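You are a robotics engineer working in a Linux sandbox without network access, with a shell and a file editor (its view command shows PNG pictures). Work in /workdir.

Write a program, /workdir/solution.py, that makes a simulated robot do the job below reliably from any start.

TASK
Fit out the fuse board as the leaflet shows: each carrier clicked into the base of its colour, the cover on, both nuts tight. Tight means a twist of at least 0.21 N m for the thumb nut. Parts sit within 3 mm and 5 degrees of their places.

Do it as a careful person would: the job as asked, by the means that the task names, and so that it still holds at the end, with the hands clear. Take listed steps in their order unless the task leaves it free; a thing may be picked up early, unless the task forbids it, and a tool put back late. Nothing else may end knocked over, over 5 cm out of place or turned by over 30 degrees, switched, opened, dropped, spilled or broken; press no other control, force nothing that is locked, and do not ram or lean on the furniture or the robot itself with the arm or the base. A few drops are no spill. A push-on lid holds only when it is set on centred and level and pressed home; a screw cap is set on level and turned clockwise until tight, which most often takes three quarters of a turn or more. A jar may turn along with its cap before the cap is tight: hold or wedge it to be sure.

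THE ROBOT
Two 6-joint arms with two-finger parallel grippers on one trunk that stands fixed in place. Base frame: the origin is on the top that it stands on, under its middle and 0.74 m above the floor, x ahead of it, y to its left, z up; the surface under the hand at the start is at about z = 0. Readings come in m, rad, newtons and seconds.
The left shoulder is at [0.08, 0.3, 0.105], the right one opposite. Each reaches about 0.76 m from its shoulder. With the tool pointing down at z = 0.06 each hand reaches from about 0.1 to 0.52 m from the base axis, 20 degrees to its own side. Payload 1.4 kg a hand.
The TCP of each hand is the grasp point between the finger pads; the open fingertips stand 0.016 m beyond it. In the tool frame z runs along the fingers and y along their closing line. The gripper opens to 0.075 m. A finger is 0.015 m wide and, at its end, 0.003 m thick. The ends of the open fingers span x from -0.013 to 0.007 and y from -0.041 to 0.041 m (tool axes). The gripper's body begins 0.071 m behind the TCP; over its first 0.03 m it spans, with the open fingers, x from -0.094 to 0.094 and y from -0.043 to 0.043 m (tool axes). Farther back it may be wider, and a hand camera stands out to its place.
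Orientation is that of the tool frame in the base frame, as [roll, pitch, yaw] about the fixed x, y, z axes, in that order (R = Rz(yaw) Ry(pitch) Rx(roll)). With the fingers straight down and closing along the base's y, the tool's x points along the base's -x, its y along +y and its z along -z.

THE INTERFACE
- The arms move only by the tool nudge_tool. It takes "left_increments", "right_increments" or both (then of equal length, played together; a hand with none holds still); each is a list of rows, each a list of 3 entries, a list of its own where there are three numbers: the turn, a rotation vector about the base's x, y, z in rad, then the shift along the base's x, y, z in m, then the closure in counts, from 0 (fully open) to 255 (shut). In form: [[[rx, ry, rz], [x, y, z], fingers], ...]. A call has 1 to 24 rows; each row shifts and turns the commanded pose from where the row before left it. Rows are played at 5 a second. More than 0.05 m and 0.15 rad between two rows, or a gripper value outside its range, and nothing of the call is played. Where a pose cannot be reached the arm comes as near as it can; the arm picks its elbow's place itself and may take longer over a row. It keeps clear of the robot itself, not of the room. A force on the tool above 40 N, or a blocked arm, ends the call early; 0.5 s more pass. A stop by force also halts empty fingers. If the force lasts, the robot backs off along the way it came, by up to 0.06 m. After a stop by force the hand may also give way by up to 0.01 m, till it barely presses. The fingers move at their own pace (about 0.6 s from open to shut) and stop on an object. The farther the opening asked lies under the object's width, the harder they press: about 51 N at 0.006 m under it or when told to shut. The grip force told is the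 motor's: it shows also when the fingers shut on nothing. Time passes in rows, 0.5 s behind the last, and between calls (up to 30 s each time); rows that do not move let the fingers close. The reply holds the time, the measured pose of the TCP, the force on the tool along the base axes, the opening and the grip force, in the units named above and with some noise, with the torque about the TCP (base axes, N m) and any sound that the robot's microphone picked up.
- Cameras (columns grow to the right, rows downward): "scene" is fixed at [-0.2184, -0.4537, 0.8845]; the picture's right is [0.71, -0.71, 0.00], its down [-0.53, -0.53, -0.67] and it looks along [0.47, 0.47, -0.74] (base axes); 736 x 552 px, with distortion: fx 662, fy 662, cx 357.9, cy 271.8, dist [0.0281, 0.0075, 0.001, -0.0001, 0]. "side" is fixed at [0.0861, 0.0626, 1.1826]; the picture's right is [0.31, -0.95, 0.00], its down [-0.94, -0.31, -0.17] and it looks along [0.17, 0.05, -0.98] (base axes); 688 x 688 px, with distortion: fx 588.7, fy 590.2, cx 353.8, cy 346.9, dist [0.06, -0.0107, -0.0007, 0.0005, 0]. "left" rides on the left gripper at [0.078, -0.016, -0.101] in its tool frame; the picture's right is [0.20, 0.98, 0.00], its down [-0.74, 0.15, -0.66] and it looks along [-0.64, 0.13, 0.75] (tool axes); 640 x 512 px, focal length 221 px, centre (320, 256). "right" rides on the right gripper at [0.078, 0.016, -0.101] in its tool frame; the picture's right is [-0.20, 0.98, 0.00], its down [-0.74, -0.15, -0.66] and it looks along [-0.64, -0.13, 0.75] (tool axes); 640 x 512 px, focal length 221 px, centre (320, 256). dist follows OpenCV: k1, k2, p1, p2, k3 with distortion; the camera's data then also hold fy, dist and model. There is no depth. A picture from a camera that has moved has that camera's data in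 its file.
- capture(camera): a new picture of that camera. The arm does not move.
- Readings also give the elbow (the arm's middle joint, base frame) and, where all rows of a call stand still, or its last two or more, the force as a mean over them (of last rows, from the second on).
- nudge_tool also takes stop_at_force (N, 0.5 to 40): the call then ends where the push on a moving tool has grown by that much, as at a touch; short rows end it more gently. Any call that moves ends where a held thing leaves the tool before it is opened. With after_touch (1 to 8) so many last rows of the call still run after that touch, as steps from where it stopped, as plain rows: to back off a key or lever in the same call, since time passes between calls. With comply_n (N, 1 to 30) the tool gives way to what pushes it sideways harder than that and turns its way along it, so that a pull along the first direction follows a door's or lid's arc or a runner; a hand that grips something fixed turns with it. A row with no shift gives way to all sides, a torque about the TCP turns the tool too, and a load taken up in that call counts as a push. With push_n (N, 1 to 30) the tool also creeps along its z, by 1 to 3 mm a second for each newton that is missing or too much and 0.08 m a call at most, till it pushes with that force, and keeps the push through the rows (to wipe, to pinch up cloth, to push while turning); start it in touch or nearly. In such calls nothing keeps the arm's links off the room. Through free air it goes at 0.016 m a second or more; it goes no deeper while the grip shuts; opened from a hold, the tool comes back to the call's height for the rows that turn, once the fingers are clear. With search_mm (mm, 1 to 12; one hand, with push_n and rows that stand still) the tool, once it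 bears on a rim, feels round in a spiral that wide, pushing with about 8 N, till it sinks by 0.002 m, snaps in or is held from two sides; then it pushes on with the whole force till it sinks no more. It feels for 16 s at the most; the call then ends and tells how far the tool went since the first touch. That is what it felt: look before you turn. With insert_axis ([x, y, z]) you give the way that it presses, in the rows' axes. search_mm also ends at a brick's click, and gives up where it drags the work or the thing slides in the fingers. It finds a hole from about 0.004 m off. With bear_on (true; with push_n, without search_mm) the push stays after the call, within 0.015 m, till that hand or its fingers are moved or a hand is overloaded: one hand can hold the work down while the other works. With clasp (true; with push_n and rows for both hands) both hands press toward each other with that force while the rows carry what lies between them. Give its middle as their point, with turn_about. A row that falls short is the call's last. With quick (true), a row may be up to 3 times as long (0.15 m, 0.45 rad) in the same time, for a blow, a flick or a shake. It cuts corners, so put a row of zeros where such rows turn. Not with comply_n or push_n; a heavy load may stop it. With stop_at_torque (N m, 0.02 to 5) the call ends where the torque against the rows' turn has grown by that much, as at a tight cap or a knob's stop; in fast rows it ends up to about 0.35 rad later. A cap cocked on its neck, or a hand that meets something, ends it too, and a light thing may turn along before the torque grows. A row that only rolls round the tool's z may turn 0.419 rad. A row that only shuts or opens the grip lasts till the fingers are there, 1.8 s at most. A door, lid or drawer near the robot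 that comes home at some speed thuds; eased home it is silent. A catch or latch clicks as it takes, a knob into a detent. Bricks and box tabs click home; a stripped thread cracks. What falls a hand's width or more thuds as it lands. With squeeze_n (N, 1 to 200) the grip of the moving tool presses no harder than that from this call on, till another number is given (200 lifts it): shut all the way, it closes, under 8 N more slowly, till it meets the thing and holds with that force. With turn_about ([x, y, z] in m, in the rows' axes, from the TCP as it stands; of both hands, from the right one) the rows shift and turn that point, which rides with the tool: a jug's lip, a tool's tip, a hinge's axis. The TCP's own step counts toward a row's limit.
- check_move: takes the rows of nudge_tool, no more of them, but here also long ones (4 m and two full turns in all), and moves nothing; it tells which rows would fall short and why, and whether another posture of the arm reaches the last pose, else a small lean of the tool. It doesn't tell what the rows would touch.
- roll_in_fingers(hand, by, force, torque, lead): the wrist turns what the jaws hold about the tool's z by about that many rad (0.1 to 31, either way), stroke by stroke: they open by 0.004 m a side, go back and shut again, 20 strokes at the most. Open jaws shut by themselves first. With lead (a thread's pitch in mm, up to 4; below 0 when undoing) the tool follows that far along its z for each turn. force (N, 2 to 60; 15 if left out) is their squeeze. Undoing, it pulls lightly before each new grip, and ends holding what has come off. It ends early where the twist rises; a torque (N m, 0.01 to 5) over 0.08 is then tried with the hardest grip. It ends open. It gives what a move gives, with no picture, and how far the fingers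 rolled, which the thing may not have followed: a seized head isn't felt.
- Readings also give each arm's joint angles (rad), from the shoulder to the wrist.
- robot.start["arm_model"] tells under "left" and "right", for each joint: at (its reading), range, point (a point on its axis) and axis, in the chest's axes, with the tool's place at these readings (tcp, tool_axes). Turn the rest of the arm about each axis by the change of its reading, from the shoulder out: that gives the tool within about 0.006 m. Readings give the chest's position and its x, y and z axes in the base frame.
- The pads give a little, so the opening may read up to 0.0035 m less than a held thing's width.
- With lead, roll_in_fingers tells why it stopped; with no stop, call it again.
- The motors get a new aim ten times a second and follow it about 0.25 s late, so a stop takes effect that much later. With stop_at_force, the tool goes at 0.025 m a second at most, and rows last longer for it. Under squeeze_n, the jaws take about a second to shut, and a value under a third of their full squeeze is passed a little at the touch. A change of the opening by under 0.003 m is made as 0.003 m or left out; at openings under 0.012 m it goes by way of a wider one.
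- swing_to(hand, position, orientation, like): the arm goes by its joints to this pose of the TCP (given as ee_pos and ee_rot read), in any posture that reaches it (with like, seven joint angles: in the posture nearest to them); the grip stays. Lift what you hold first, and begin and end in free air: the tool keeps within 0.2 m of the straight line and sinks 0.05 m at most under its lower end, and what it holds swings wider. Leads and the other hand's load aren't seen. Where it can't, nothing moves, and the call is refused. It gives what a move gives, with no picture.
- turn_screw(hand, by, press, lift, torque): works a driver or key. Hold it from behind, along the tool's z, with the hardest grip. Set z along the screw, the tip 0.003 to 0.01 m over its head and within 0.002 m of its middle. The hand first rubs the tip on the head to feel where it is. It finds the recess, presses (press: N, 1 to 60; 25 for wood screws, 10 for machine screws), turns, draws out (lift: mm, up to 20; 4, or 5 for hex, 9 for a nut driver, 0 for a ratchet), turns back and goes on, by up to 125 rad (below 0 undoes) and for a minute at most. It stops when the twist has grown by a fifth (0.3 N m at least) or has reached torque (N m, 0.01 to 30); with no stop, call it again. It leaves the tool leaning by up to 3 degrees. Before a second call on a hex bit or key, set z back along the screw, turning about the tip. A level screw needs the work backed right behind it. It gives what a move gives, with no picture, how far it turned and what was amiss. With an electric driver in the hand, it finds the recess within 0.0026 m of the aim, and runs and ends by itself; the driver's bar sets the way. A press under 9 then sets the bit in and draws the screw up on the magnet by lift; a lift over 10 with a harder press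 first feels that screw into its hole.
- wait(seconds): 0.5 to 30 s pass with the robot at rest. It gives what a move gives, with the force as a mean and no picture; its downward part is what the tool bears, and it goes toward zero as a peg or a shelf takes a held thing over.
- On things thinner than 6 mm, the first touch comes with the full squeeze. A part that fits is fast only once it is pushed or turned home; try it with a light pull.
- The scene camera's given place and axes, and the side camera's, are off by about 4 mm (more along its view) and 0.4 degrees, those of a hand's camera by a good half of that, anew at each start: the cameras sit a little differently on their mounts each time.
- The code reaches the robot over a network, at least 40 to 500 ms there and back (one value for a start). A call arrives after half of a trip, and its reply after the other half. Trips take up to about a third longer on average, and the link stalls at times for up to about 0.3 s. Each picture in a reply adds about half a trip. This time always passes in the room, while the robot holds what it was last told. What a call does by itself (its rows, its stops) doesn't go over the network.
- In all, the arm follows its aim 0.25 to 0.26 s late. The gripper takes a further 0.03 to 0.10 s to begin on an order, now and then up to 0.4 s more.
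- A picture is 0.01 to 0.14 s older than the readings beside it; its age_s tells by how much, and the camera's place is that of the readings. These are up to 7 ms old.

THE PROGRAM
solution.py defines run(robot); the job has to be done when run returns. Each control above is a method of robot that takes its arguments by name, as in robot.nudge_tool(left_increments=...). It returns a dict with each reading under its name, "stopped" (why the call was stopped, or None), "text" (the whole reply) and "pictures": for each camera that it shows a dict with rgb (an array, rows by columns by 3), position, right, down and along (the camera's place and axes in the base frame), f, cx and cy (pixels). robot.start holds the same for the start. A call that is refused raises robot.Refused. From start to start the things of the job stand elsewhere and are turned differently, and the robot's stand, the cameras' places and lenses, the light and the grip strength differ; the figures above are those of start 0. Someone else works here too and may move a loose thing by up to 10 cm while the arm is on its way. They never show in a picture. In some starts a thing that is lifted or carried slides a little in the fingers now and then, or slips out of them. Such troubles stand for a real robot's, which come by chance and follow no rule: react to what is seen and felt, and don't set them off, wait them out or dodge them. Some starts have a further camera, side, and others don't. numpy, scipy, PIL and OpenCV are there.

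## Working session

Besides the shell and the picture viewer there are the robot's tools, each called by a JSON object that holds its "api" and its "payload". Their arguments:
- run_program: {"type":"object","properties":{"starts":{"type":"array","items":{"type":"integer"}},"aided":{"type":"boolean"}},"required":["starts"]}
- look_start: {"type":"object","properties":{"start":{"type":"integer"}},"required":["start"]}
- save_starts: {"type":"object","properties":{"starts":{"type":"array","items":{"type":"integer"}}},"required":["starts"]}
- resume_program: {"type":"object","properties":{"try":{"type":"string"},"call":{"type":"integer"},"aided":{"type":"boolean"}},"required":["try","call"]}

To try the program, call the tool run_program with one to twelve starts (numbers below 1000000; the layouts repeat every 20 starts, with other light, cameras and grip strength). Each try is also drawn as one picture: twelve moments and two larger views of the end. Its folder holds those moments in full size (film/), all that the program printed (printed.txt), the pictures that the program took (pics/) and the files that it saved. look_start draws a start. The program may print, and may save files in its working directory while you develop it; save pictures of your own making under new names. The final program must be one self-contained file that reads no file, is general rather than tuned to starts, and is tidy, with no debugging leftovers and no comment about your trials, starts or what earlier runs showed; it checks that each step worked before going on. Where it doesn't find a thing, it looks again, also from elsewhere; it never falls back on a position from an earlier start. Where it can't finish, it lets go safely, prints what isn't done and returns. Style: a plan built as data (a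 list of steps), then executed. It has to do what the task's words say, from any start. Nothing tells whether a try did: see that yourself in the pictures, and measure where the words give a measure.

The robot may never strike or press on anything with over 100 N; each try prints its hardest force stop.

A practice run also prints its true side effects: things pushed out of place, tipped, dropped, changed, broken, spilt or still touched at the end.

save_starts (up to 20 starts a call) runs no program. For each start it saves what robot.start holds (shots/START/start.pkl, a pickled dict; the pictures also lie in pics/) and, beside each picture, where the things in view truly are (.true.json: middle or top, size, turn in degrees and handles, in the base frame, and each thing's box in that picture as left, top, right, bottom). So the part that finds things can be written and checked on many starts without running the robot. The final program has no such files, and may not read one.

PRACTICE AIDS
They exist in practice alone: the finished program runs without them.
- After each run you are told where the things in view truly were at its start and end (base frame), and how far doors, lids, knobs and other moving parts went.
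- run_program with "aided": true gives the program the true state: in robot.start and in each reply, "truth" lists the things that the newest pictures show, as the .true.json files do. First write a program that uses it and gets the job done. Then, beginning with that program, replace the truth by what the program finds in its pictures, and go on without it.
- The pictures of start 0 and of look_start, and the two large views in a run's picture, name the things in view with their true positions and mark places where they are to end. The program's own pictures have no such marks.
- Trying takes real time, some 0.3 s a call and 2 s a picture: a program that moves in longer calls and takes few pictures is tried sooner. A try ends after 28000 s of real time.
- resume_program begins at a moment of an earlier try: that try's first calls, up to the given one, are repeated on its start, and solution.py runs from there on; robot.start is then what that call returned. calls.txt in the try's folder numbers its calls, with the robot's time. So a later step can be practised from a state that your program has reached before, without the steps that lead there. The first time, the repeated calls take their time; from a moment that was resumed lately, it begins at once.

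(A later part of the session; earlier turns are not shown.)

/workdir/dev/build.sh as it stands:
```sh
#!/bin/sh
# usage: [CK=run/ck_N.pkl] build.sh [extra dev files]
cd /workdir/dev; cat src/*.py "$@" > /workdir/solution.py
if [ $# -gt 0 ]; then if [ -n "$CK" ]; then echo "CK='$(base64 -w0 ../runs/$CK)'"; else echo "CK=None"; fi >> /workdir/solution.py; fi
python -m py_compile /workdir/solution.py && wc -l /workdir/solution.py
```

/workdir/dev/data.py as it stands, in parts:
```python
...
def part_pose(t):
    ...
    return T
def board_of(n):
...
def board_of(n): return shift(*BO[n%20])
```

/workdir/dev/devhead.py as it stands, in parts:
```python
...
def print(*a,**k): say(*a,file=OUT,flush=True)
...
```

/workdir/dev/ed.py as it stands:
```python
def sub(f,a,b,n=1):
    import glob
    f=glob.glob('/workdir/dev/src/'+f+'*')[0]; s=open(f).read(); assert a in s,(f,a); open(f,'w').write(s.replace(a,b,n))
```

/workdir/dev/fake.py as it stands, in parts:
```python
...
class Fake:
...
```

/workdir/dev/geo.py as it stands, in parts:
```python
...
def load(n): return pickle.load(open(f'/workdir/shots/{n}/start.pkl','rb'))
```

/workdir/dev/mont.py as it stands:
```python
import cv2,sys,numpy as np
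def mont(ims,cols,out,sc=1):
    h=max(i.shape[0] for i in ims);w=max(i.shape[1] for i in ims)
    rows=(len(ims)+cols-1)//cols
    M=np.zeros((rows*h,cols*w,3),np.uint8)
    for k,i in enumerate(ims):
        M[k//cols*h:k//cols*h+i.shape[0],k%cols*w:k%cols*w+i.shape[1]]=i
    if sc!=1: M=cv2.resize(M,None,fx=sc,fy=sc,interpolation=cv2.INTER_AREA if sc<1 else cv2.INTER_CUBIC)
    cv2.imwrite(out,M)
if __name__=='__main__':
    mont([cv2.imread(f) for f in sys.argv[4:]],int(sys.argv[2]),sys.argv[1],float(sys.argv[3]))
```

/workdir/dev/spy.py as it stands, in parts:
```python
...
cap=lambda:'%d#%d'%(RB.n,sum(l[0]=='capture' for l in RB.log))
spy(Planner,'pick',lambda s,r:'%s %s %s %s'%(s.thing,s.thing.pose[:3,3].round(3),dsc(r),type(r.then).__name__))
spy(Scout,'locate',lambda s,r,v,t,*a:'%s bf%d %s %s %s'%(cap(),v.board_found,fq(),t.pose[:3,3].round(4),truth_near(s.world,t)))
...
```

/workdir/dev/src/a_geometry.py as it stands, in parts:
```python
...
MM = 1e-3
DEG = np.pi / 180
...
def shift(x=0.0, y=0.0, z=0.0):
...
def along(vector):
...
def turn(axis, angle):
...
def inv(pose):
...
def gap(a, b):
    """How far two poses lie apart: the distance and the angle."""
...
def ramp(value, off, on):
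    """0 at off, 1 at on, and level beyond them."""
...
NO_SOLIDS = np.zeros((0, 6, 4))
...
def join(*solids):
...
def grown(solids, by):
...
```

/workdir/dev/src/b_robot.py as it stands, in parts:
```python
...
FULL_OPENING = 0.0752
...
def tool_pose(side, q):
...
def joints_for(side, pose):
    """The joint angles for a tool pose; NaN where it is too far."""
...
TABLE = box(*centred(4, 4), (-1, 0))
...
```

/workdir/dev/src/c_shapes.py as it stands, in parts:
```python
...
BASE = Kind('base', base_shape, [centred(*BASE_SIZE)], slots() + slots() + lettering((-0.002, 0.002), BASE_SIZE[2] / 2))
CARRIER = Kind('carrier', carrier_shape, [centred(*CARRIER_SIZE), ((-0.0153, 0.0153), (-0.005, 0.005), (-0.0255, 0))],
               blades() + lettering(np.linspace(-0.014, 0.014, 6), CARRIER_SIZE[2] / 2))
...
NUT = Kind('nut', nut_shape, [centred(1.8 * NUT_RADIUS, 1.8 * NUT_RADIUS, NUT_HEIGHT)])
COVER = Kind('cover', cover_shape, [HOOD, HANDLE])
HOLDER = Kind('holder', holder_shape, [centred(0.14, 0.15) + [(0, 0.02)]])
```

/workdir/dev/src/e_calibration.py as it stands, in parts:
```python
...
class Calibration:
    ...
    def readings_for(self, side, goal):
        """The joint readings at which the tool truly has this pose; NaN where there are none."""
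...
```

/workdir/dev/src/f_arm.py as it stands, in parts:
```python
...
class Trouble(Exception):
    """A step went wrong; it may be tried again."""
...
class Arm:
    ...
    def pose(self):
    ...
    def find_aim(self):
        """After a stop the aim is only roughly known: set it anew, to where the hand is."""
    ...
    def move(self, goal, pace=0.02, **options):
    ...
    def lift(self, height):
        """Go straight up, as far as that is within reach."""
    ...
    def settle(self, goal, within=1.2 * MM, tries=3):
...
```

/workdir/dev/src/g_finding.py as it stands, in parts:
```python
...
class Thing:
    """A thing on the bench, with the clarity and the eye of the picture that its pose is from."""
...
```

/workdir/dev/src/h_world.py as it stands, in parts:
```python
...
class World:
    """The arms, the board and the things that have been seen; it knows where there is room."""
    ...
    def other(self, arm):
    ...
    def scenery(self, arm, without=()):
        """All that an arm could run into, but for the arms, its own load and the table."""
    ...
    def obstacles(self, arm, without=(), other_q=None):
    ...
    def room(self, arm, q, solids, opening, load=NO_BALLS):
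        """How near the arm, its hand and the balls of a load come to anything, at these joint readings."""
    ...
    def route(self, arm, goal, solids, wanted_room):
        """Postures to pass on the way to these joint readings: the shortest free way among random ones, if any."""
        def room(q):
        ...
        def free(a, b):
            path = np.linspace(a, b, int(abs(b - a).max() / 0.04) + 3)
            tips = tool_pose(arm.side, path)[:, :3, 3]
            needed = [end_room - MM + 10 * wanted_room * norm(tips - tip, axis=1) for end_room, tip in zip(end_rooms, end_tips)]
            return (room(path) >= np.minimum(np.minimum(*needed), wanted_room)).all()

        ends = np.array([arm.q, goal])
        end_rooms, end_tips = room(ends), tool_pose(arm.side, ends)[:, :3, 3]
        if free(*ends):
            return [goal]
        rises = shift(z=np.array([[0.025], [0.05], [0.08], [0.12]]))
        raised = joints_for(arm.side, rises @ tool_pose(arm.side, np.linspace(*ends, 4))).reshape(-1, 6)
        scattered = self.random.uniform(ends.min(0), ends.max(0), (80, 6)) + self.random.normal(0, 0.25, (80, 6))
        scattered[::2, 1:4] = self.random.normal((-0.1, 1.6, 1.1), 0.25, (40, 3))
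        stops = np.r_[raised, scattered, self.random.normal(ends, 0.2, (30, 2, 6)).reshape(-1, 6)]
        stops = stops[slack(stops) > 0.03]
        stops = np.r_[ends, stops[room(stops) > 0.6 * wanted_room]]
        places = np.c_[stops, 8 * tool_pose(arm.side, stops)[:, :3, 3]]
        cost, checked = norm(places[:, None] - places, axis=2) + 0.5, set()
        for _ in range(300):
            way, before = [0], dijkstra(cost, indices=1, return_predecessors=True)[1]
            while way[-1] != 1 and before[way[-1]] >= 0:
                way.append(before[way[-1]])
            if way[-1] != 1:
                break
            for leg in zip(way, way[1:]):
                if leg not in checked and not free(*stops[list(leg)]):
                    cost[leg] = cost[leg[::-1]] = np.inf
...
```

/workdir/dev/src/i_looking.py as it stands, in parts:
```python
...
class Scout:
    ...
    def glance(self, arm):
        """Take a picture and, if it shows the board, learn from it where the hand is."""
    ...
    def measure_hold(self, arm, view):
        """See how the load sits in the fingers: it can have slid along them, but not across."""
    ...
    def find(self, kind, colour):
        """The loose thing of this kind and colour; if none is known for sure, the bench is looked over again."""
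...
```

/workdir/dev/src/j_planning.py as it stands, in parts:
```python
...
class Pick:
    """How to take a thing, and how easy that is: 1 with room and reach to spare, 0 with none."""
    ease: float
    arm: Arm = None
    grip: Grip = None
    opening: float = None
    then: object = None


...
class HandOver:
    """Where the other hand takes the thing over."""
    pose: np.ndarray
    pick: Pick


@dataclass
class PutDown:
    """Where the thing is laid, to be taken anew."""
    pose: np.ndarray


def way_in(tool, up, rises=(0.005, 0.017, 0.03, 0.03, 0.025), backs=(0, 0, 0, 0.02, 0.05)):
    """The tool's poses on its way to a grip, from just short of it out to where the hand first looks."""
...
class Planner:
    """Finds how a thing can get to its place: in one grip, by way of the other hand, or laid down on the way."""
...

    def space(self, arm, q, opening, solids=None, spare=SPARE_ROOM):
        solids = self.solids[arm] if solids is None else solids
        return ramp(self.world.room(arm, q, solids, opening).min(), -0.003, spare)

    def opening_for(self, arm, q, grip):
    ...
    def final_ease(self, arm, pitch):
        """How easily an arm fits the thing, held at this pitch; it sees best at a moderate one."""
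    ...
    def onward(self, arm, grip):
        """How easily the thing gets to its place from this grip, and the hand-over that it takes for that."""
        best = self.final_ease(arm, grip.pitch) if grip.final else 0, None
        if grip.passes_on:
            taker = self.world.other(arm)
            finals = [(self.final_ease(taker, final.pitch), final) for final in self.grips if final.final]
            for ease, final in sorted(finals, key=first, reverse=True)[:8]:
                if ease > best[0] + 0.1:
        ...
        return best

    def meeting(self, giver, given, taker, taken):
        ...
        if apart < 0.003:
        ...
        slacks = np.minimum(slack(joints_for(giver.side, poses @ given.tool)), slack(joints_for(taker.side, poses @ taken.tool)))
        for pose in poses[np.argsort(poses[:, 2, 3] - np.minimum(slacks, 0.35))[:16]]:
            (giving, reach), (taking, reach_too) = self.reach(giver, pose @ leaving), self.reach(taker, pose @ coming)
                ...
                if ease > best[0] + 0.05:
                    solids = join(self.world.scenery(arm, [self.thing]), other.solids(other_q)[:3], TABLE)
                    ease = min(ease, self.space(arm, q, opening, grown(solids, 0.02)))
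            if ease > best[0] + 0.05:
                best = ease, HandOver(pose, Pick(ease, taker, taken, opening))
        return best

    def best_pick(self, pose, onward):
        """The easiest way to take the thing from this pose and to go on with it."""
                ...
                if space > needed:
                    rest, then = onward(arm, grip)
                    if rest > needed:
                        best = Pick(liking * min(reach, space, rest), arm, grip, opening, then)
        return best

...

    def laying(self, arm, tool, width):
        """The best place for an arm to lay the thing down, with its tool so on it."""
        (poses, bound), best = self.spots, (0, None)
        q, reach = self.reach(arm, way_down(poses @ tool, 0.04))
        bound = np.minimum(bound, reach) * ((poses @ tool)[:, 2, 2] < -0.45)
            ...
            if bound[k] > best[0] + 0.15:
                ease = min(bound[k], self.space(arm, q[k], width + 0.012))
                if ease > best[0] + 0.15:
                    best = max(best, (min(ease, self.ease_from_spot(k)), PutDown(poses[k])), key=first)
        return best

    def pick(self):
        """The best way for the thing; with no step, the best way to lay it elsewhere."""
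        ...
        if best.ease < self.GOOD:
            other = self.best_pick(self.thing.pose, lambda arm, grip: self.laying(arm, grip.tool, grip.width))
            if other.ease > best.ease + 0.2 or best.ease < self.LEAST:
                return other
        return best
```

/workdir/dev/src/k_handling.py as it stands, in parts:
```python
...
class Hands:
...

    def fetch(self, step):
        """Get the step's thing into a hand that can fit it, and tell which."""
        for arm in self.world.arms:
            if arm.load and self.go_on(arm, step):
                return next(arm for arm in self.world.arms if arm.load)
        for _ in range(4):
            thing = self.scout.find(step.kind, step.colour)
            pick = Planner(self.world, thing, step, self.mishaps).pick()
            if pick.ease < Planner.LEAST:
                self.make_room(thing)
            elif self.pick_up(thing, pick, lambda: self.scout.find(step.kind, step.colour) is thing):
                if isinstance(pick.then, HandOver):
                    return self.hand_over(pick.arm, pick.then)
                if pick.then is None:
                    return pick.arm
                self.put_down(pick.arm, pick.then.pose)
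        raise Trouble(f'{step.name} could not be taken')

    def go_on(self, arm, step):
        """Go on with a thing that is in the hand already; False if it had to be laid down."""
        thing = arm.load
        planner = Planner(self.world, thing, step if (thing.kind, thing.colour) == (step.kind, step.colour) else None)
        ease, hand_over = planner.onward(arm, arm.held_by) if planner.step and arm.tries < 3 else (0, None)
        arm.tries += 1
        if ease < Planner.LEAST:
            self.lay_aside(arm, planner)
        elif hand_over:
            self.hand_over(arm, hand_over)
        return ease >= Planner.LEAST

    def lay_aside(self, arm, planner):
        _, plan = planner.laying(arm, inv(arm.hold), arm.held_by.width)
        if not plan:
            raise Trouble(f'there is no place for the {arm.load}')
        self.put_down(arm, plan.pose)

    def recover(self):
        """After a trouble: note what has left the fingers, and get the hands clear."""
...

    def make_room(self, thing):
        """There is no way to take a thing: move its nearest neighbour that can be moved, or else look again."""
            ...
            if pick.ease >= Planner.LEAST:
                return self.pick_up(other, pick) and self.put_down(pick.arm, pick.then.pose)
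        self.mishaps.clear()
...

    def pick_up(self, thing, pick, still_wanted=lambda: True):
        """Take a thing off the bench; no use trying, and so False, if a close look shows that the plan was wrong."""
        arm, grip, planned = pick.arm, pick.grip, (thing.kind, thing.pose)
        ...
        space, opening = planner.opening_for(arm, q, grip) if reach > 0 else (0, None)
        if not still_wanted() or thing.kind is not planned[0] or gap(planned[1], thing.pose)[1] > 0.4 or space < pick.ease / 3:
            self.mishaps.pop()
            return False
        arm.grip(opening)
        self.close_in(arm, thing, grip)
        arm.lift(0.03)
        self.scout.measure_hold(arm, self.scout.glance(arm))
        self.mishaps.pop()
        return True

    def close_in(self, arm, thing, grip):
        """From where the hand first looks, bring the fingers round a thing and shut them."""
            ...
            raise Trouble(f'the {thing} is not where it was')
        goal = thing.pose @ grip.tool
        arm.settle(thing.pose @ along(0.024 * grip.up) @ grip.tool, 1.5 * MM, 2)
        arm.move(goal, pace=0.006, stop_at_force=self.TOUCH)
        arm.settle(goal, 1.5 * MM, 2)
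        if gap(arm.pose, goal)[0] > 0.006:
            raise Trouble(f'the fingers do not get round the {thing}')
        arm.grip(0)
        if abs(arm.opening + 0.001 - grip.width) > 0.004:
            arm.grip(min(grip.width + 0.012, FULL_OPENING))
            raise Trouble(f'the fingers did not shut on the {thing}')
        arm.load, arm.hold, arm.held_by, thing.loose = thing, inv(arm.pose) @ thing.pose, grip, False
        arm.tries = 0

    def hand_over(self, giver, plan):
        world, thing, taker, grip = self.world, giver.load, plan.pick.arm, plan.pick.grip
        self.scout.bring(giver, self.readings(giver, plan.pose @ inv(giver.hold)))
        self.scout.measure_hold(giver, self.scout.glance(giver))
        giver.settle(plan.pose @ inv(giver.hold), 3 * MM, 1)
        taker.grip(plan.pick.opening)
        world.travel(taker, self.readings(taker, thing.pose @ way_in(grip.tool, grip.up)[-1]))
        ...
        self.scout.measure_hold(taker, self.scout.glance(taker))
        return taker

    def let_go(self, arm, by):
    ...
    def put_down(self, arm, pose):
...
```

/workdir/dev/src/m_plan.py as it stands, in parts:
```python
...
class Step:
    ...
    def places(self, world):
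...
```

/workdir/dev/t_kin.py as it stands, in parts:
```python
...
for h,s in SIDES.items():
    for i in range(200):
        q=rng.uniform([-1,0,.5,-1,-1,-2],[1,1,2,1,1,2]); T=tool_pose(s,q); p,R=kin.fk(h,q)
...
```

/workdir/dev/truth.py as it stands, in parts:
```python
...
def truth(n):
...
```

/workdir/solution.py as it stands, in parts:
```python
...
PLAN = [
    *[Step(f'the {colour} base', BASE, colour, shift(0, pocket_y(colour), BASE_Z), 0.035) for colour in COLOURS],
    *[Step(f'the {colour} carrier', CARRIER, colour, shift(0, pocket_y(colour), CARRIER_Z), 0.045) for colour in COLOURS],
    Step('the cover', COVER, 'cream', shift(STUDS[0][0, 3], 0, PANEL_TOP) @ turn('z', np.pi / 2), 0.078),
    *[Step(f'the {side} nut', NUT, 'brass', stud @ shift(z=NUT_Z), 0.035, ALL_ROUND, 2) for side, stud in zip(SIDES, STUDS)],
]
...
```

```bash
cd /workdir/dev && cat > e4.py <<'E'
from ed import sub
sub('h_',"""            return (room(path) >= np.minimum(np.minimum(*needed), wanted_room)).all()
""","""            needed = np.minimum(np.minimum(*needed), wanted_room)
            return all((room(path[k::3]) >= needed[k::3]).all() for k in (1, 2, 0))
""")
sub('h_',"""        raised = joints_for(arm.side, rises @ tool_pose(arm.side, np.linspace(*ends, 4))).reshape(-1, 6)
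""","""        tools = tool_pose(arm.side, np.linspace(*ends, 4))
        raised = joints_for(arm.side, np.r_[rises @ tools, tools @ inv(rises)]).reshape(-1, 6)
""")
sub('h_',"range(300)","range(200)")
sub('j_',"""    def space(self, arm, q, opening, solids=None, spare=SPARE_ROOM):
        solids = self.solids[arm] if solids is None else solids
        return ramp(self.world.room(arm, q, solids, opening).min(), -0.003, spare)
""","""    def space(self, arm, q, opening, spare=SPARE_ROOM):
        return ramp(self.world.room(arm, q, self.solids[arm], opening).min(), -0.003, spare)
""")
sub('j_',"""                    solids = join(self.world.scenery(arm, [self.thing]), other.solids(other_q)[:3], TABLE)
                    ease = min(ease, self.space(arm, q, opening, grown(solids, 0.02)))
""","""                    solids = join(self.world.scenery(arm, [self.thing]), other.solids(other_q)[:3])
                    ease = min(ease, ramp(self.world.room(arm, q, solids, opening).min(), 0.015, 0.035))
""")
sub('j_',"np.minimum(slacks, 0.35))[:16]]","np.minimum(slacks, 0.3) - poses[:, 0, 3] / 2)[:24]]")
s=open('src/k_handling.py').read()
a=s.index('    def fetch(self'); b=s.index('    def lay_aside(self')
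s=s[:a]+'''    def fetch(self, step):
        """Get the step's thing into a hand that can fit it, and tell which."""
        for _ in range(10):
            arm = next((arm for arm in self.world.arms if arm.load), None)
            if arm is None:
                self.take(step)
            elif self.go_on(arm, step):
                return arm
        raise Trouble('it could not be taken')

    def take(self, step):
        thing = self.scout.find(step.kind, step.colour)
        pick = Planner(self.world, thing, step, self.mishaps).pick()
        if pick.ease < Planner.LEAST:
            self.make_room(thing)
        else:
            self.pick_up(thing, pick, lambda: self.scout.find(step.kind, step.colour) is thing)

    def go_on(self, arm, step):
        """Tell whether a hand can fit what it holds; if not, pass that on or lay it down."""
        thing, grip = arm.load, replace(arm.held_by, tool=inv(arm.hold))
        planner = Planner(self.world, thing, step if (thing.kind, thing.colour) == (step.kind, step.colour) else None)
        ease, hand_over = planner.onward(arm, grip) if planner.step and arm.tries < 3 else (0, None)
        arm.tries += 1
        if ease < Planner.GOOD:
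            other_ease, spot = planner.laying(arm, grip)
            if planner.rather(other_ease, ease):
                if spot is None:
                    raise Trouble(f'there is no place for the {thing}')
                self.put_down(arm, spot)
                return False
        if hand_over:
            self.hand_over(arm, hand_over)
        return not hand_over

'''+s[s.index('    def recover(self'):]
s=s.replace("return self.pick_up(other, pick) and self.put_down(pick.arm, pick.then.pose)","return self.pick_up(other, pick)")
s=s.replace('''"""Take a thing off the bench; no use trying, and so False, if a close look shows that the plan was wrong."""''','''"""Take a thing off the bench, unless a close look shows that the plan was wrong."""''')
s=s.replace('''        if not still_wanted() or thing.kind is not planned[0] or gap(planned[1], thing.pose)[1] > 0.4 or space < pick.ease / 3:
            self.mishaps.pop()
            return False
        arm.grip(opening)
        self.close_in(arm, thing, grip)
        arm.lift(0.03)
        self.scout.measure_hold(arm, self.scout.glance(arm))
        self.mishaps.pop()
        return True
''','''        if still_wanted() and thing.kind is planned[0] and gap(planned[1], thing.pose)[1] < 0.4 and space > pick.ease / 3:
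            arm.grip(opening)
            self.close_in(arm, thing, grip)
            arm.lift(0.03)
            self.scout.measure_hold(arm, self.scout.glance(arm))
        self.mishaps.pop()
''')
a=s.index("        arm.move(goal, pace=0.006, stop_at_force=self.TOUCH)"); b=s.index("        arm.load, arm.hold, arm.held_by")
s=s[:a]+'''        try:
            arm.move(goal, pace=0.006, stop_at_force=self.TOUCH)
            arm.settle(goal, 1.5 * MM, 2)
            if gap(arm.pose, goal)[0] > 0.006:
                raise Trouble(f'the fingers do not get round the {thing}')
            arm.grip(0)
            if abs(arm.opening + 0.001 - grip.width) > 0.004:
                arm.grip(min(grip.width + 0.012, FULL_OPENING))
                raise Trouble(f'the fingers did not shut on the {thing}')
        except Trouble:
            arm.find_aim()
            arm.move(start, pace=0.008)
            raise
'''+s[b:]
s=s.replace('''        goal = thing.pose @ grip.tool
        arm.settle(thing.pose @ along(0.024 * grip.up) @ grip.tool, 1.5 * MM, 2)
''','''        start, goal = thing.pose @ along(0.024 * grip.up) @ grip.tool, thing.pose @ grip.tool
        arm.settle(start, 1.5 * MM, 2)
''')
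s=s.replace("plan.pick.arm, plan.pick.grip","plan.taker, plan.grip").replace("plan.pick.opening","plan.opening").replace("        return taker\n","")
open('src/k_handling.py','w').write(s)
sub('j_',"""    opening: float = None
    then: object = None
""","""    opening: float = None
""")
sub('j_','''    """Where the other hand takes the thing over."""
    pose: np.ndarray
    pick: Pick


@dataclass
class PutDown:
    """Where the thing is laid, to be taken anew."""
    pose: np.ndarray
''','''    """Where and how the other hand takes the thing over."""
    pose: np.ndarray
    taker: Arm
    grip: Grip
    opening: float
''')
sub('j_',"HandOver(pose, Pick(ease, taker, taken, opening))","HandOver(pose, taker, taken, opening)")
sub('j_',"""                    rest, then = onward(arm, grip)
                    if rest > needed:
                        best = Pick(liking * min(reach, space, rest), arm, grip, opening, then)
""","""                    rest, _ = onward(arm, grip)
                    if rest > needed:
                        best = Pick(liking * min(reach, space, rest), arm, grip, opening)
""")
sub('j_','''    def laying(self, arm, tool, width):
        """The best place for an arm to lay the thing down, with its tool so on it."""
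        (poses, bound), best = self.spots, (0, None)
''','''    def laying(self, arm, grip):
        """The best place for an arm to lay the thing down from this grip, and how easy that is."""
        (poses, bound), best, tool = self.spots, (0, None), grip.tool
''')
sub('j_',"q[k], width + 0.012","q[k], grip.width + 0.012")
sub('j_',"PutDown(poses[k])","poses[k]")
sub('j_','''    def pick(self):''','''    def rather(self, ease_by_laying, ease):
        """Whether the way by a place on the bench is worth its while."""
        return ease_by_laying > ease + 0.2 or ease < self.LEAST

    def pick(self):''')
sub('j_',"""            other = self.best_pick(self.thing.pose, lambda arm, grip: self.laying(arm, grip.tool, grip.width))
            if other.ease > best.ease + 0.2 or best.ease < self.LEAST:
""","""            other = self.best_pick(self.thing.pose, self.laying)
            if self.rather(other.ease, best.ease):
""")
sub('j_',"""        best = self.final_ease(arm, grip.pitch) if grip.final else 0, None
""","""        best = self.final_ease(arm, grip.pitch) if grip.final else 0, None
""")
E
python e4.py; cat > t_p.py <<'E'
exec(open('lib.py').read())
exec(open('data.py').read()); exec(open('fake.py').read())
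def truth_world(n):
    W=World(Fake(n)); W.calibration.board_guess=board_of(n)
    for a in W.arms: a.q=a.parked
    T=TR.truth(n); cols=json.load(open('cols.json'))[str(n)]
    for t,c in zip(T,cols):
        k={'base':BASE,'carrier':CARRIER,'nut':NUT,'cover':COVER,'holder':HOLDER}[t['name'].split()[-1]]
        P=part_pose(t) if k in(BASE,CARRIER,NUT) else shift(*t['centre'][:2])@turn('z',t['yaw']*DEG)
        W.things.append(Thing(k,{NUT:'brass',COVER:'cream',HOLDER:'dark'}.get(k,c),P,1.,np.ones(3)))
    W.unseen=NO_SOLIDS
    return W
import json
def dsc(p): return '%s%s%d:%.2f'%(p.arm.name[0],'s' if p.grip.final else 'e' if p.grip.width>.04 else 'x',round(p.grip.pitch/DEG),p.ease) if p.arm else 'NONE'
if sys.argv[0]=='t_p.py':
  for n in map(int,sys.argv[1:]):
    W=truth_world(n); out=[]; t0=time.time()
    for st in PLAN:
        c=[t for t in W.things if t.loose and t.kind is st.kind and t.colour==st.colour]
        if not c: out.append('??'); continue
        t=c[0]; s=''
        for k in range(3):
            P=Planner(W,t,st); p=P.pick(); s+=dsc(p)
            if not p.arm: break
            e,ho=P.onward(p.arm,p.grip)
            if e<P.GOOD:
                e2,spot=P.laying(p.arm,p.grip)
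                if P.rather(e2,e): t.pose=spot; s+='_'; continue
            if ho:
                G,R=p.arm,ho.taker; G.q=W.calibration.readings_for(G.side,ho.pose@p.grip.tool); t.pose=ho.pose; w0=R.reply; R.reply={**w0,R.name+'_width':ho.opening}; G.reply={**w0,G.name+'_width':p.grip.width}
                q=W.calibration.readings_for(R.side,ho.pose@way_in(ho.grip.tool,ho.grip.up)[-1]); n_=next(('%d/%d'%(i,len(r)) for i,rm in enumerate(W.TRAVEL_ROOMS) for r in [W.route(R,q,W.obstacles(R),rm)] if r),'NOWAY')
                G.q=G.parked; R.reply=G.reply=w0; s+='>%d@%d,%d,%d[%s]'%(round(ho.grip.pitch/DEG),*(ho.pose[:3,3]*100),n_)
            break
        if not p.arm: s+=str(t.pose[:2,3].round(2))
        out.append(s); t.pose=st.places(W)[0]; t.loose=False
    print(n,'%.0fs'%(time.time()-t0),' '.join(out[6:]),flush=True)
E
(OMP_NUM_THREADS=1 python t_p.py 0 1 2 3 4 5 6 7 8 9 > a.txt 2>&1 &  OMP_NUM_THREADS=1 python t_p.py 10 11 12 13 14 15 16 17 18 19 > b.txt 2>&1; wait); cat a.txt b.txt
```

```text
0 54s re30:0.88>18@41,-7,14[0/1] re12:0.92>18@40,-10,11[0/1] re30:0.87>24@41,-7,14[0/1] le6:0.79>36@29,11,9[0/1] re12:0.79>30@40,-10,11[0/1] re0:0.73>42@40,-10,11[0/1] ls36:0.80 ls48:0.52 ls48:0.67
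1 36s re12:0.92>18@40,-10,11[0/1] re18:0.77>18@37,-11,10[0/1] re-12:0.59>18@37,0,12[0/1] re30:0.88>18@41,-7,14[0/1] re30:0.87>24@41,-7,14[0/1] rx24:0.74_re12:0.86>30@40,-10,11[0/1] ls30:0.85 rs12:0.96_ls18:0.97 rs30:0.86
2 61s le12:0.78>30@36,12,9[0/1] re42:0.81>24@27,5,10[0/1] re42:0.79>30@27,5,10[0/1] re6:0.79>36@28,1,15[0/2] re-24:0.21>42@35,-4,22[0/1] re12:0.78_le42:0.81>18@28,-11,11[0/1] rs48:0.67 ls30:0.86 rs18:0.97
3 46s re30:0.82>30@26,-3,6[0/1] re6:0.73>36@29,-7,7[0/1] re12:0.79_le12:0.92>18@39,4,10[0/1] re12:0.78_le36:0.86>18@36,2,13[0/1] re12:0.78_le0:0.88>18@36,3,14[0/1] rs18:0.97 rs60:0.55 ls48:0.67 rs18:0.52
4 20s re12:0.92>18@37,-15,10[0/1] re0:0.84>12@37,0,12[0/1] re6:0.83>18@28,1,15[0/2] re6:0.90>18@28,1,15[0/2] le12:0.91>24@29,11,9[0/1] le12:0.92>18@29,10,9[0/1] ls30:0.85 ls18:0.97 rs18:0.97
5 33s re6:0.90>18@28,1,15[0/2] re12:0.92>18@28,1,15[0/2] re48:0.83>18@32,-13,16[0/1] re12:0.91>24@28,1,15[0/2] le42:0.81>18@28,-11,11[0/1] le12:0.92>18@29,10,9[0/1] ls36:0.80 ls30:0.84 rs18:0.97
6 81s rx12:0.78_re6:0.79>36@40,-10,11[0/1] re30:0.70>42@34,8,7[0/1] re30:0.62>42@34,8,7[0/1] re12:0.78_le24:0.79>30@36,0,9[0/1] le30:0.82>30@36,0,9[0/1] rx18:0.78_le12:0.91>24@24,-4,9[0/2] ls0:0.60_rs42:0.73 rs30:0.76_ls36:0.80 rs24:0.86
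7 102s re30:0.77>36@34,4,9[0/1] re0:0.73>42@29,-7,7[0/1] rx30:0.58_le30:0.77>36@36,0,9[0/1] rs30:0.86 rx12:0.78_le12:0.86>30@24,-4,9[0/2] re36:0.74_le12:0.91>24@24,-4,9[0/2] ls60:0.55 rs12:0.79_ls36:0.80 rs24:0.86
8 20s re12:0.82>18@38,-6,9[0/1] re24:0.89>24@37,-1,10[0/1] re-12:0.77>24@37,0,12[0/1] rx30:0.75_re12:0.86>30@33,-4,7[0/1] re6:0.79>36@40,-10,11[0/1] re30:0.70>42@34,8,7[0/1] ls36:0.80 rs12:0.92_ls24:0.93 rs42:0.73
9 37s re12:0.91>24@40,-10,11[0/1] re12:0.86>30@40,-10,11[0/1] re36:0.80>30@34,4,9[0/1] re30:0.77>36@34,4,9[0/1] re30:0.70>42@34,8,7[0/1] rx18:0.77_le30:0.77>36@36,0,9[0/1] ls42:0.73 rs12:0.85_ls24:0.86 rs36:0.80
10 51s re12:0.71>30@40,-10,11[0/1] rx36:0.72_re12:0.81>30@40,-10,11[0/1] re6:0.79>36@40,-10,11[0/1] re0:0.73>42@40,-10,11[0/1] le12:0.81>30@24,-4,9[0/2] le42:0.79>30@30,-10,10[0/1] ls18:0.66_rs48:0.67 rs42:0.55_ls30:0.86 rs30:0.86
11 65s re12:0.86>30@40,-10,11[0/1] re6:0.79>30@40,-10,11[0/1] re24:0.73_re-6:0.76>36@40,-10,11[0/1] le30:0.77>36@36,-3,10[0/1] le18:0.79>30@41,-7,9[0/1] le18:0.79>30@41,-7,9[0/1] ls18:0.66_ls48:0.67 rs12:0.86_ls30:0.86 rs30:0.86
12 26s re12:0.91>24@40,-10,11[0/1] le12:0.75_re12:0.91>24@40,-10,11[0/1] re12:0.89>24@40,-10,11[0/1] re12:0.86>30@33,-4,7[0/1] re30:0.77>36@34,4,9[0/1] re0:0.73>42@40,-10,11[0/1] ls36:0.80 ls24:0.93 rs42:0.73
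13 30s le12:0.86>30@41,-2,14[0/1] re6:0.73>36@29,-7,7[0/1] re6:0.53>42@29,-7,7[0/1] re12:0.78_le12:0.92>18@41,-2,14[0/1] re36:0.17_le12:0.92>18@41,-2,14[0/1] re12:0.79_le18:0.87>18@40,7,12[0/1] rs48:0.67 rs42:0.73 rs18:0.97
14 29s re18:0.83>24@37,-11,10[0/1] re24:0.79>30@37,-1,10[0/1] re6:0.84>30@40,-10,11[0/1] re6:0.79>36@40,-10,11[0/1] le30:0.70>42@36,0,9[0/1] re-6:0.63>48@40,-10,11[0/1] ls42:0.73 rs12:0.85_ls24:0.86 rs36:0.80
15 25s re30:0.75_le12:0.91>24@41,0,12[0/1] re12:0.77_le42:0.83>24@42,-9,18[0/1] re12:0.79_le12:0.92>18@40,7,12[0/1] re36:0.73_le12:0.92>18@40,7,12[0/1] le42:0.83>24@42,-9,18[0/1] rx12:0.74_le-12:0.74>18@41,-2,14[0/1] rs30:0.85 rs30:0.83 rs24:0.93
16 90s re6:0.79>36@40,-10,11[0/1] re0:0.73>42@40,-10,11[0/1] re12:0.77_le30:0.77>36@39,-4,13[0/1] re36:0.28>48@38,1,8[0/1] re12:0.77_le18:0.78>24@33,-10,7[0/1] re12:0.78_le18:0.91>24@33,-10,7[0/1] rs48:0.67 rs12:0.79_ls36:0.80 rs24:0.86
17 42s le42:0.71>36@30,-10,10[0/1] re12:0.76_le12:0.86>30@24,-4,9[0/2] le18:0.57>24@41,-2,14[0/1] rx12:0.77_le12:0.91>24@24,-4,9[0/2] le12:0.91>24@24,-4,9[0/2] re24:0.77_le12:0.92>18@24,-4,9[0/2] ls0:0.47_rs36:0.80 rs42:0.73 rs24:0.93
18 26s re24:0.73>30@34,4,9[0/1] re18:0.79>30@32,-15,6[0/1] re6:0.79>36@40,-10,11[0/1] re0:0.73>42@40,-10,11[0/1] re42:0.60>48@41,-7,14[0/1] le12:0.86>30@24,-4,9[0/2] ls48:0.67 rs12:0.86_ls30:0.86 rs30:0.86
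19 25s re-6:0.63>48@29,-7,7[0/1] rx12:0.77_le0:0.78>30@40,12,8[0/1] re24:0.77_le18:0.91>24@40,12,8[0/1] re30:0.75_le18:0.91>24@40,12,8[0/1] rx30:0.75_le12:0.91>24@24,-4,9[0/2] re12:0.78_le12:0.92>18@24,-4,9[0/2] ls12:0.79_rs36:0.80 rs42:0.73 rs24:0.93
```

```bash
cd /workdir/dev && sed -i "s/'%s %s %s %s'%(s.thing,s.thing.pose\[:3,3\].round(3),dsc(r),type(r.then).__name__)/'%s %s %s'%(s.thing,s.thing.pose[:3,3].round(3),dsc(r))/" spy.py && CK=021_start0/ck_432.pkl ./build.sh devhead.py spy.py s2.py
```

```text
2203 /workdir/solution.py
```

{"api": "resume_program", "payload": {"try": "021_start0", "call": 432, "aided": true}}

```text
start 0: the program ran to its end; ended at 912 s after 185 calls; force stops 1, the hardest at 40 N; side effects: none; picture: runs/022_start0/film.png
truly, at the start (base frame, m): fuse base middle [0.328, 0.2, 0.012], turned -174.0 degrees; fuse base middle [0.317, 0.031, 0.012], turned 106.0 degrees; fuse base middle [0.258, 0.14, 0.012], turned 115.0 degrees; fuse base middle [0.465, 0.286, 0.012], turned 13.0 degrees; fuse base middle [0.227, 0.194, 0.012], turned 94.0 degrees; fuse base middle [0.263, 0.279, 0.012], turned 80.0 degrees; fuse cover middle [0.346, 0.507, 0.032], turned 164.0 degrees; fuse carrier middle [0.189, -0.115, 0.011], turned 2.0 degrees; fuse carrier middle [0.313, -0.052, 0.011], turned -38.0 degrees; fuse carrier middle [0.225, -0.043, 0.011], turned 3.0 degrees; fuse carrier middle [0.184, 0.104, 0.011], turned 55.0 degrees; fuse carrier middle [0.354, -0.403, 0.011], turned 87.0 degrees; fuse carrier middle [0.139, -0.042, 0.011], turned -41.0 degrees; thumb nut middle [0.191, -0.318, 0.008], turned 20.0 degrees; thumb nut middle [0.121, -0.183, 0.008], turned 101.0 degrees; carrier holder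 middle [0.375, -0.235, 0.01], turned -90.0 degrees
truly, at the end (base frame, m): fuse base middle [0.483, 0.147, 0.044], turned -90.0 degrees; fuse base middle [0.483, 0.109, 0.044], turned 90.0 degrees; fuse base middle [0.483, 0.07, 0.044], turned 90.0 degrees; fuse base middle [0.483, 0.031, 0.044], turned 90.0 degrees; fuse base middle [0.483, -0.008, 0.044], turned 90.0 degrees; fuse base middle [0.483, -0.047, 0.044], turned 90.0 degrees; fuse cover middle [0.346, 0.507, 0.032], turned 164.0 degrees; fuse carrier middle [0.483, 0.148, 0.062], turned -90.0 degrees; fuse carrier middle [0.483, 0.109, 0.062], turned -90.0 degrees; fuse carrier middle [0.483, 0.07, 0.062], turned -91.0 degrees; fuse carrier middle [0.483, 0.031, 0.062], turned 90.0 degrees; fuse carrier middle [0.483, -0.008, 0.062], turned -90.0 degrees; fuse carrier middle [0.483, -0.047, 0.062], turned 90.0 degrees; thumb nut middle [0.191, -0.318, 0.008], turned 20.0 degrees; thumb nut middle [0.121, -0.183, 0.008], turned 101.0 degrees; carrier holder middle [0.375, -0.235, 0.01], turned -90.0 degrees
left ['the cover']
```

```bash
cd /workdir/dev && cut -c1-200 ../runs/022_start0/out.txt
```

```text
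== the green carrier t=618 call 432
  pick green carrier [0.196 0.118 0.005] le12:0.57
  loca 436#1 bf1 s0.62 c0.90 n108 [0.193  0.1133 0.0086] rrier [0.184, 0.104, 0.011] y55.0 t90
  loca 439#2 bf1 s0.72 c0.94 n139 [0.1941 0.1152 0.0131] rrier [0.184, 0.104, 0.011] y55.0 t90
  meas 446#3 bf1 63/61/75 hold [-3.92 -0.06  3.33  0.35 14.03  0.07] w46.9 rel [-293.7   59.7   43.8] rrier [0.185, 0.103, 0.042] y135.0 t90
  meas 448#4 bf1 90/90/90 hold [-3.74 -0.08  3.27  0.47 14.07  0.01] w46.9 rel [-199.4  -28.3   51.9] rrier [0.287, 0.017, 0.051] y-33.0 t89
  pick green carrier [0.291 0.027 0.011] le6:0.79
  loca 454#5 bf1 s0.54 c1.00 n103 [0.2929 0.0244 0.007 ] rrier [0.288, 0.018, 0.011] y126.0 t90
  loca 457#6 bf1 s0.57 c0.94 n147 [0.2936 0.0246 0.0064] rrier [0.288, 0.018, 0.011] y126.0 t90
  meas 464#7 bf1 42/70/91 hold [ 1.68 -0.67 -3.15 -2.23 11.34 -0.05] w47.6 rel [-196.9  -26.3   39.1] rrier [0.29, 0.019, 0.038] y-58.0 t90
  meas 467#8 bf1 91/91/91 hold [ 1.62 -0.62 -3.07 -1.95 11.44  0.31] w47.6 rel [-168.    43.9   94.3] rrier [0.315, 0.098, 0.087] y76.0 t34
  loca 472#9 bf1 s0.74 c0.72 n74 [0.3236 0.1007 0.0915] rrier [0.318, 0.1, 0.085] y76.0 t33
  loca 474#10 bf1 s0.72 c0.68 n93 [0.3235 0.1008 0.0918] rrier [0.318, 0.1, 0.085] y76.0 t33
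  meas 483#11 bf1 89/89/89 hold [-0.13  1.07 -0.5  -0.44  0.18  0.76] w21.2 rel [-165.1   46.3   91.7] rrier [0.319, 0.1, 0.085] y76.0 t33
== the green carrier t=707 call 483
  meas 487#12 bf1 81/68/69 hold [-0.23  1.18 -0.44 -0.44  0.03  0.55] w21.2 rel [  1.4 -17.3 104. ] rrier [0.485, 0.032, 0.097] y91.0 t0
  meas 490#13 bf1 78/66/57 hold [ 0.14  1.24 -0.83 -0.68  0.29  0.25] w21.2 rel [  1.9 -19.2  82. ] rrier [0.487, 0.029, 0.075] y90.0 t8
  offs 11.1 12.7 2.1
  meas 499#14 bf1 80/77/70 hold [-0.14  1.18 -0.57 -0.45  0.02  0.44] w21.2 rel [ -1.  -18.3  87.8] rrier [0.483, 0.03, 0.081] y90.0 t8
  offs 2.5 5.5 0.7
  offs 2.5 5.5 0.7
   [504 739s] heard: snap
  loca 508#15 bf1 s0.76 c0.91 n113 [0.489  0.038  0.0686] rrier [0.483, 0.031, 0.062] y90.0 t0
  offs 0.9 1.2 0.4
== the black carrier t=743 call 508
  pick black carrier [ 0.37  -0.399  0.004] re12:0.51
  loca 512#16 bf0 s0.84 c0.97 n115 [ 0.3682 -0.3959  0.0107] rrier [0.354, -0.403, 0.011] y87.0 t90
  loca 515#17 bf0 s0.88 c0.97 n140 [ 0.3684 -0.3956  0.0106] rrier [0.354, -0.403, 0.011] y87.0 t90
  meas 522#18 bf0 89/89/89 hold [-0.32  1.29 -0.26  0.21 -0.12 -0.1 ] w46.9 rel [-125.5 -451.2   37.1] rrier [0.356, -0.405, 0.039] y58.0 t90
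  meas 525#19 bf1 87/87/87 hold [-0.51  1.1  -0.02  0.03 -0.48 -0.09] w46.9 rel [ -83.6 -162.8  113.4] rrier [0.399, -0.116, 0.107] y-88.0 t33
  loca 529#20 bf1 s0.71 c0.87 n86 [ 0.405  -0.1071  0.1122] rrier [0.399, -0.117, 0.105] y-87.0 t32
  loca 531#21 bf1 s0.67 c0.91 n125 [ 0.4051 -0.1074  0.1123] rrier [0.399, -0.117, 0.105] y-87.0 t32
  meas 540#22 bf1 85/85/85 hold [ 0.23 -0.27  0.88 -0.17 -0.29  0.32] w21.2 rel [ -86.4 -163.1  112. ] rrier [0.399, -0.117, 0.105] y-87.0 t32
== the black carrier t=788 call 540
  meas 545#23 bf1 84/84/83 hold [ 0.11 -0.1   0.94 -0.34 -0.37 -0.13] w21.2 rel [  0.3 -57.9 110.3] rrier [0.484, -0.008, 0.103] y-90.0 t0
  meas 548#24 bf1 80/80/80 hold [-0.1  -0.28  1.25  0.23 -0.29  0.44] w21.2 rel [ -1.6 -57.   81.7] rrier [0.482, -0.008, 0.074] y-90.0 t7
  offs 2.7 8.2 0.6
  offs 2.7 8.2 0.6
   [553 810s] heard: snap
  loca 557#25 bf1 s0.84 c0.83 n121 [ 0.4894 -0.0013  0.0689] rrier [0.483, -0.008, 0.062] y-90.0 t0
  offs 0.9 1.5 0.4
== the blue carrier t=814 call 557
  pick blue carrier [ 0.151 -0.047  0.008] le18:0.81
  loca 561#26 bf1 s0.78 c0.98 n110 [ 0.1521 -0.0442  0.0125] rrier [0.139, -0.042, 0.011] y-41.0 t90
  loca 564#27 bf1 s0.80 c0.98 n144 [ 0.1517 -0.0443  0.0128] rrier [0.139, -0.042, 0.011] y-41.0 t90
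  meas 571#28 bf1 77/85/85 hold [-0.44 -0.09  1.03  0.49  1.35  0.18] w47.1 rel [-339.5  -98.2   41. ] rrier [0.139, -0.044, 0.039] y-33.0 t90
  meas 574#29 bf1 40/83/83 hold [ 4.87 -0.14 12.2   0.54  2.32  0.11] w46.7 rel [-154.1 -168.    68.1] rrier [0.328, -0.114, 0.064] y124.0 t50
  loca 578#30 bf1 s0.81 c0.86 n93 [ 0.3324 -0.1097  0.0791] rrier [0.324, -0.107, 0.074] y124.0 t49
  loca 580#31 bf1 s0.84 c0.84 n116 [ 0.3326 -0.1087  0.0787] rrier [0.324, -0.107, 0.074] y124.0 t49
  meas 589#32 bf1 79/79/54 hold [-0.95  1.02 -0.73 -0.65 -0.12  0.28] w21.2 rel [-159.  -162.9   78.4] rrier [0.324, -0.107, 0.074] y124.0 t49
== the blue carrier t=857 call 589
  meas 593#33 bf1 85/85/85 hold [-0.75  1.1  -0.96 -0.69  0.26  0.4 ] w21.2 rel [  2.1 -96.6 107.1] rrier [0.486, -0.047, 0.099] y91.0 t0
  meas 596#34 bf1 86/86/81 hold [-0.41  1.24 -1.49 -0.27  0.26  0.17] w21.2 rel [  1.5 -95.1  83.4] rrier [0.486, -0.047, 0.075] y91.0 t8
  offs 2.0 5.6 0.3
  offs 2.0 5.6 0.3
   [601 885s] heard: snap
  loca 605#35 bf1 s0.77 c0.86 n126 [ 0.4897 -0.0406  0.0697] rrier [0.483, -0.047, 0.062] y90.0 t0
  offs 0.9 2.3 0.4
== the cover t=888 call 605
  pick cover [ 0.347  0.517 -0.003] ls36:0.80
!!the cover: the cover is not where it was
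line 2090, in attempt <line 2102, in fit <line 2189, in fetch <line 1773, in fetch <line 1784, in take <line 1833, in pick_up <line 1392, in inspect <
== the cover t=904 call 612
  pick cover [0.346 0.509 0.002] ls54:0.61
!!the cover: the cover is not where it was
line 2090, in attempt <line 2102, in fit <line 2189, in fetch <line 1773, in fetch <line 1784, in take <line 1833, in pick_up <line 1392, in inspect <
```

View /workdir/runs/022_start0/film.png

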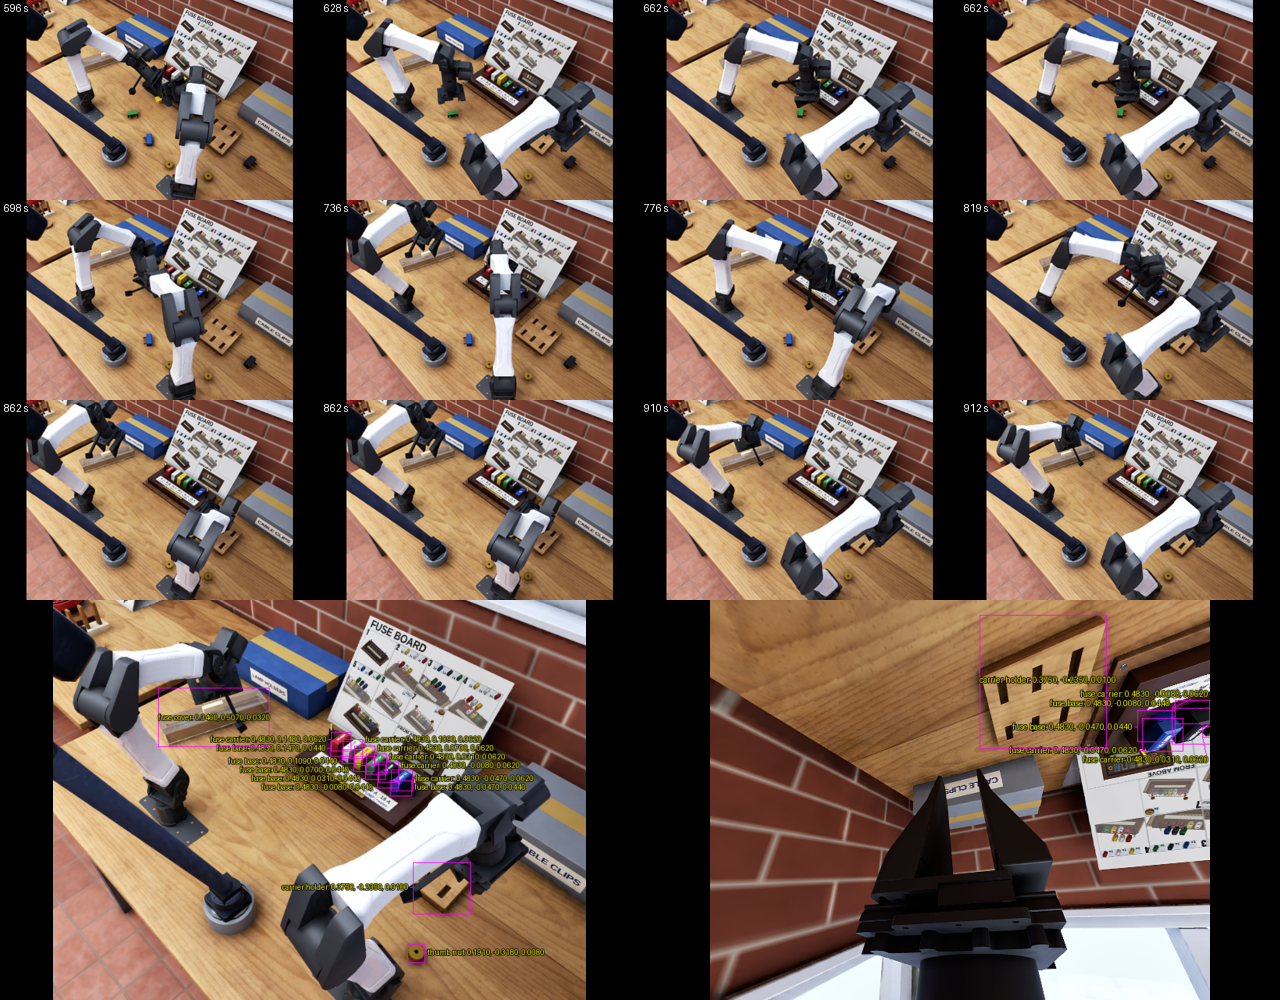

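```bash
cd /workdir/dev && cat pv.py t_h.py; ls ../runs/022_start0/pics/*.png | tail -8
```

```text
# pv.py run first last [cols] [crop]: montage of captured pictures by capture number
import sys,glob,cv2
from mont import mont
import pickle; run=glob.glob(f'../runs/{sys.argv[1]}*')[0]; fs=sorted(glob.glob(f'{run}/pics/*.png'))[-sum(l[0]=='capture' for l in pickle.load(open(f'{run}/log.pkl','rb'))):]
ns=[int(a) for a in sys.argv[2].split(',')]; x0,x1,y0,y1=[int(a) for a in sys.argv[5].split(',')] if len(sys.argv)>5 else (0,640,0,512)
mont([cv2.imread(fs[n-1])[y0:y1,x0:x1] for n in ns],int(sys.argv[3]),'o.png',float(sys.argv[4]))
exec(open('lib.py').read())
import json
def pics(run): return sorted(glob.glob(f'../runs/{run}/pics/*.png'))[-sum(l[0]=='capture' for l in pickle.load(open(f'../runs/{run}/log.pkl','rb'))):]
def handview(run,n,opening):
    log=pickle.load(open(f'../runs/{run}/log.pkl','rb')); caps=[l for l in log if l[0]=='capture']; h=caps[n-1][1]['camera']; st=log[0][2]
    mount=inv(read_pose(st,h))@camera_pose(st['pictures'][h]); p={**caps[n-1][2]['pictures'][h],'rgb':cv2.imread(pics(run)[n-1])[...,::-1]}
    return View(p,mount,moved(inv(mount),grown(hand_solids(opening),2*MM)))
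if sys.argv[0]=='t_h.py':
    grip=[g for g in GRIPS[BASE] if g.final and abs(g.pitch-24*DEG)<.01][0]; ims=[]
    hold=twist(np.r_[-.6,0,-.2,0,0,0]*MM)@inv(grip.tool)
    for n in (74,75,76,77):
        v=handview('016_start0',n,.021); sh=BASE.shape('black')
        for mm,dg,se in ((.7,.5,False),(2.5,1.2,True),(6,5,True)):
            f=fit(v,sh,hold,respread(spread((mm,.7,mm),(.5,dg,.5)),hold),search=se); print(n,mm,'%.2f %.2f %d'%(f.support,f.colour,f.count),tw(untwist(f.pose@grip.tool)))
            if mm!=2.5: ims.append(overlay(v,[(sh,f.pose,(0,255,0))],4,(v.pixels(hold[:3,3]),(38,50)),.55))
    mont(ims,4,'o.png',1)
../runs/022_start0/pics/638_right.png
../runs/022_start0/pics/640_right.png
../runs/022_start0/pics/649_right.png
../runs/022_start0/pics/654_right.png
../runs/022_start0/pics/657_right.png
../runs/022_start0/pics/666_right.png
../runs/022_start0/pics/671_left.png
../runs/022_start0/pics/676_left.png
```

```bash
cd /workdir/dev && python pv.py 022 36,37,1,5 2 1
```

```text
(no output)
```

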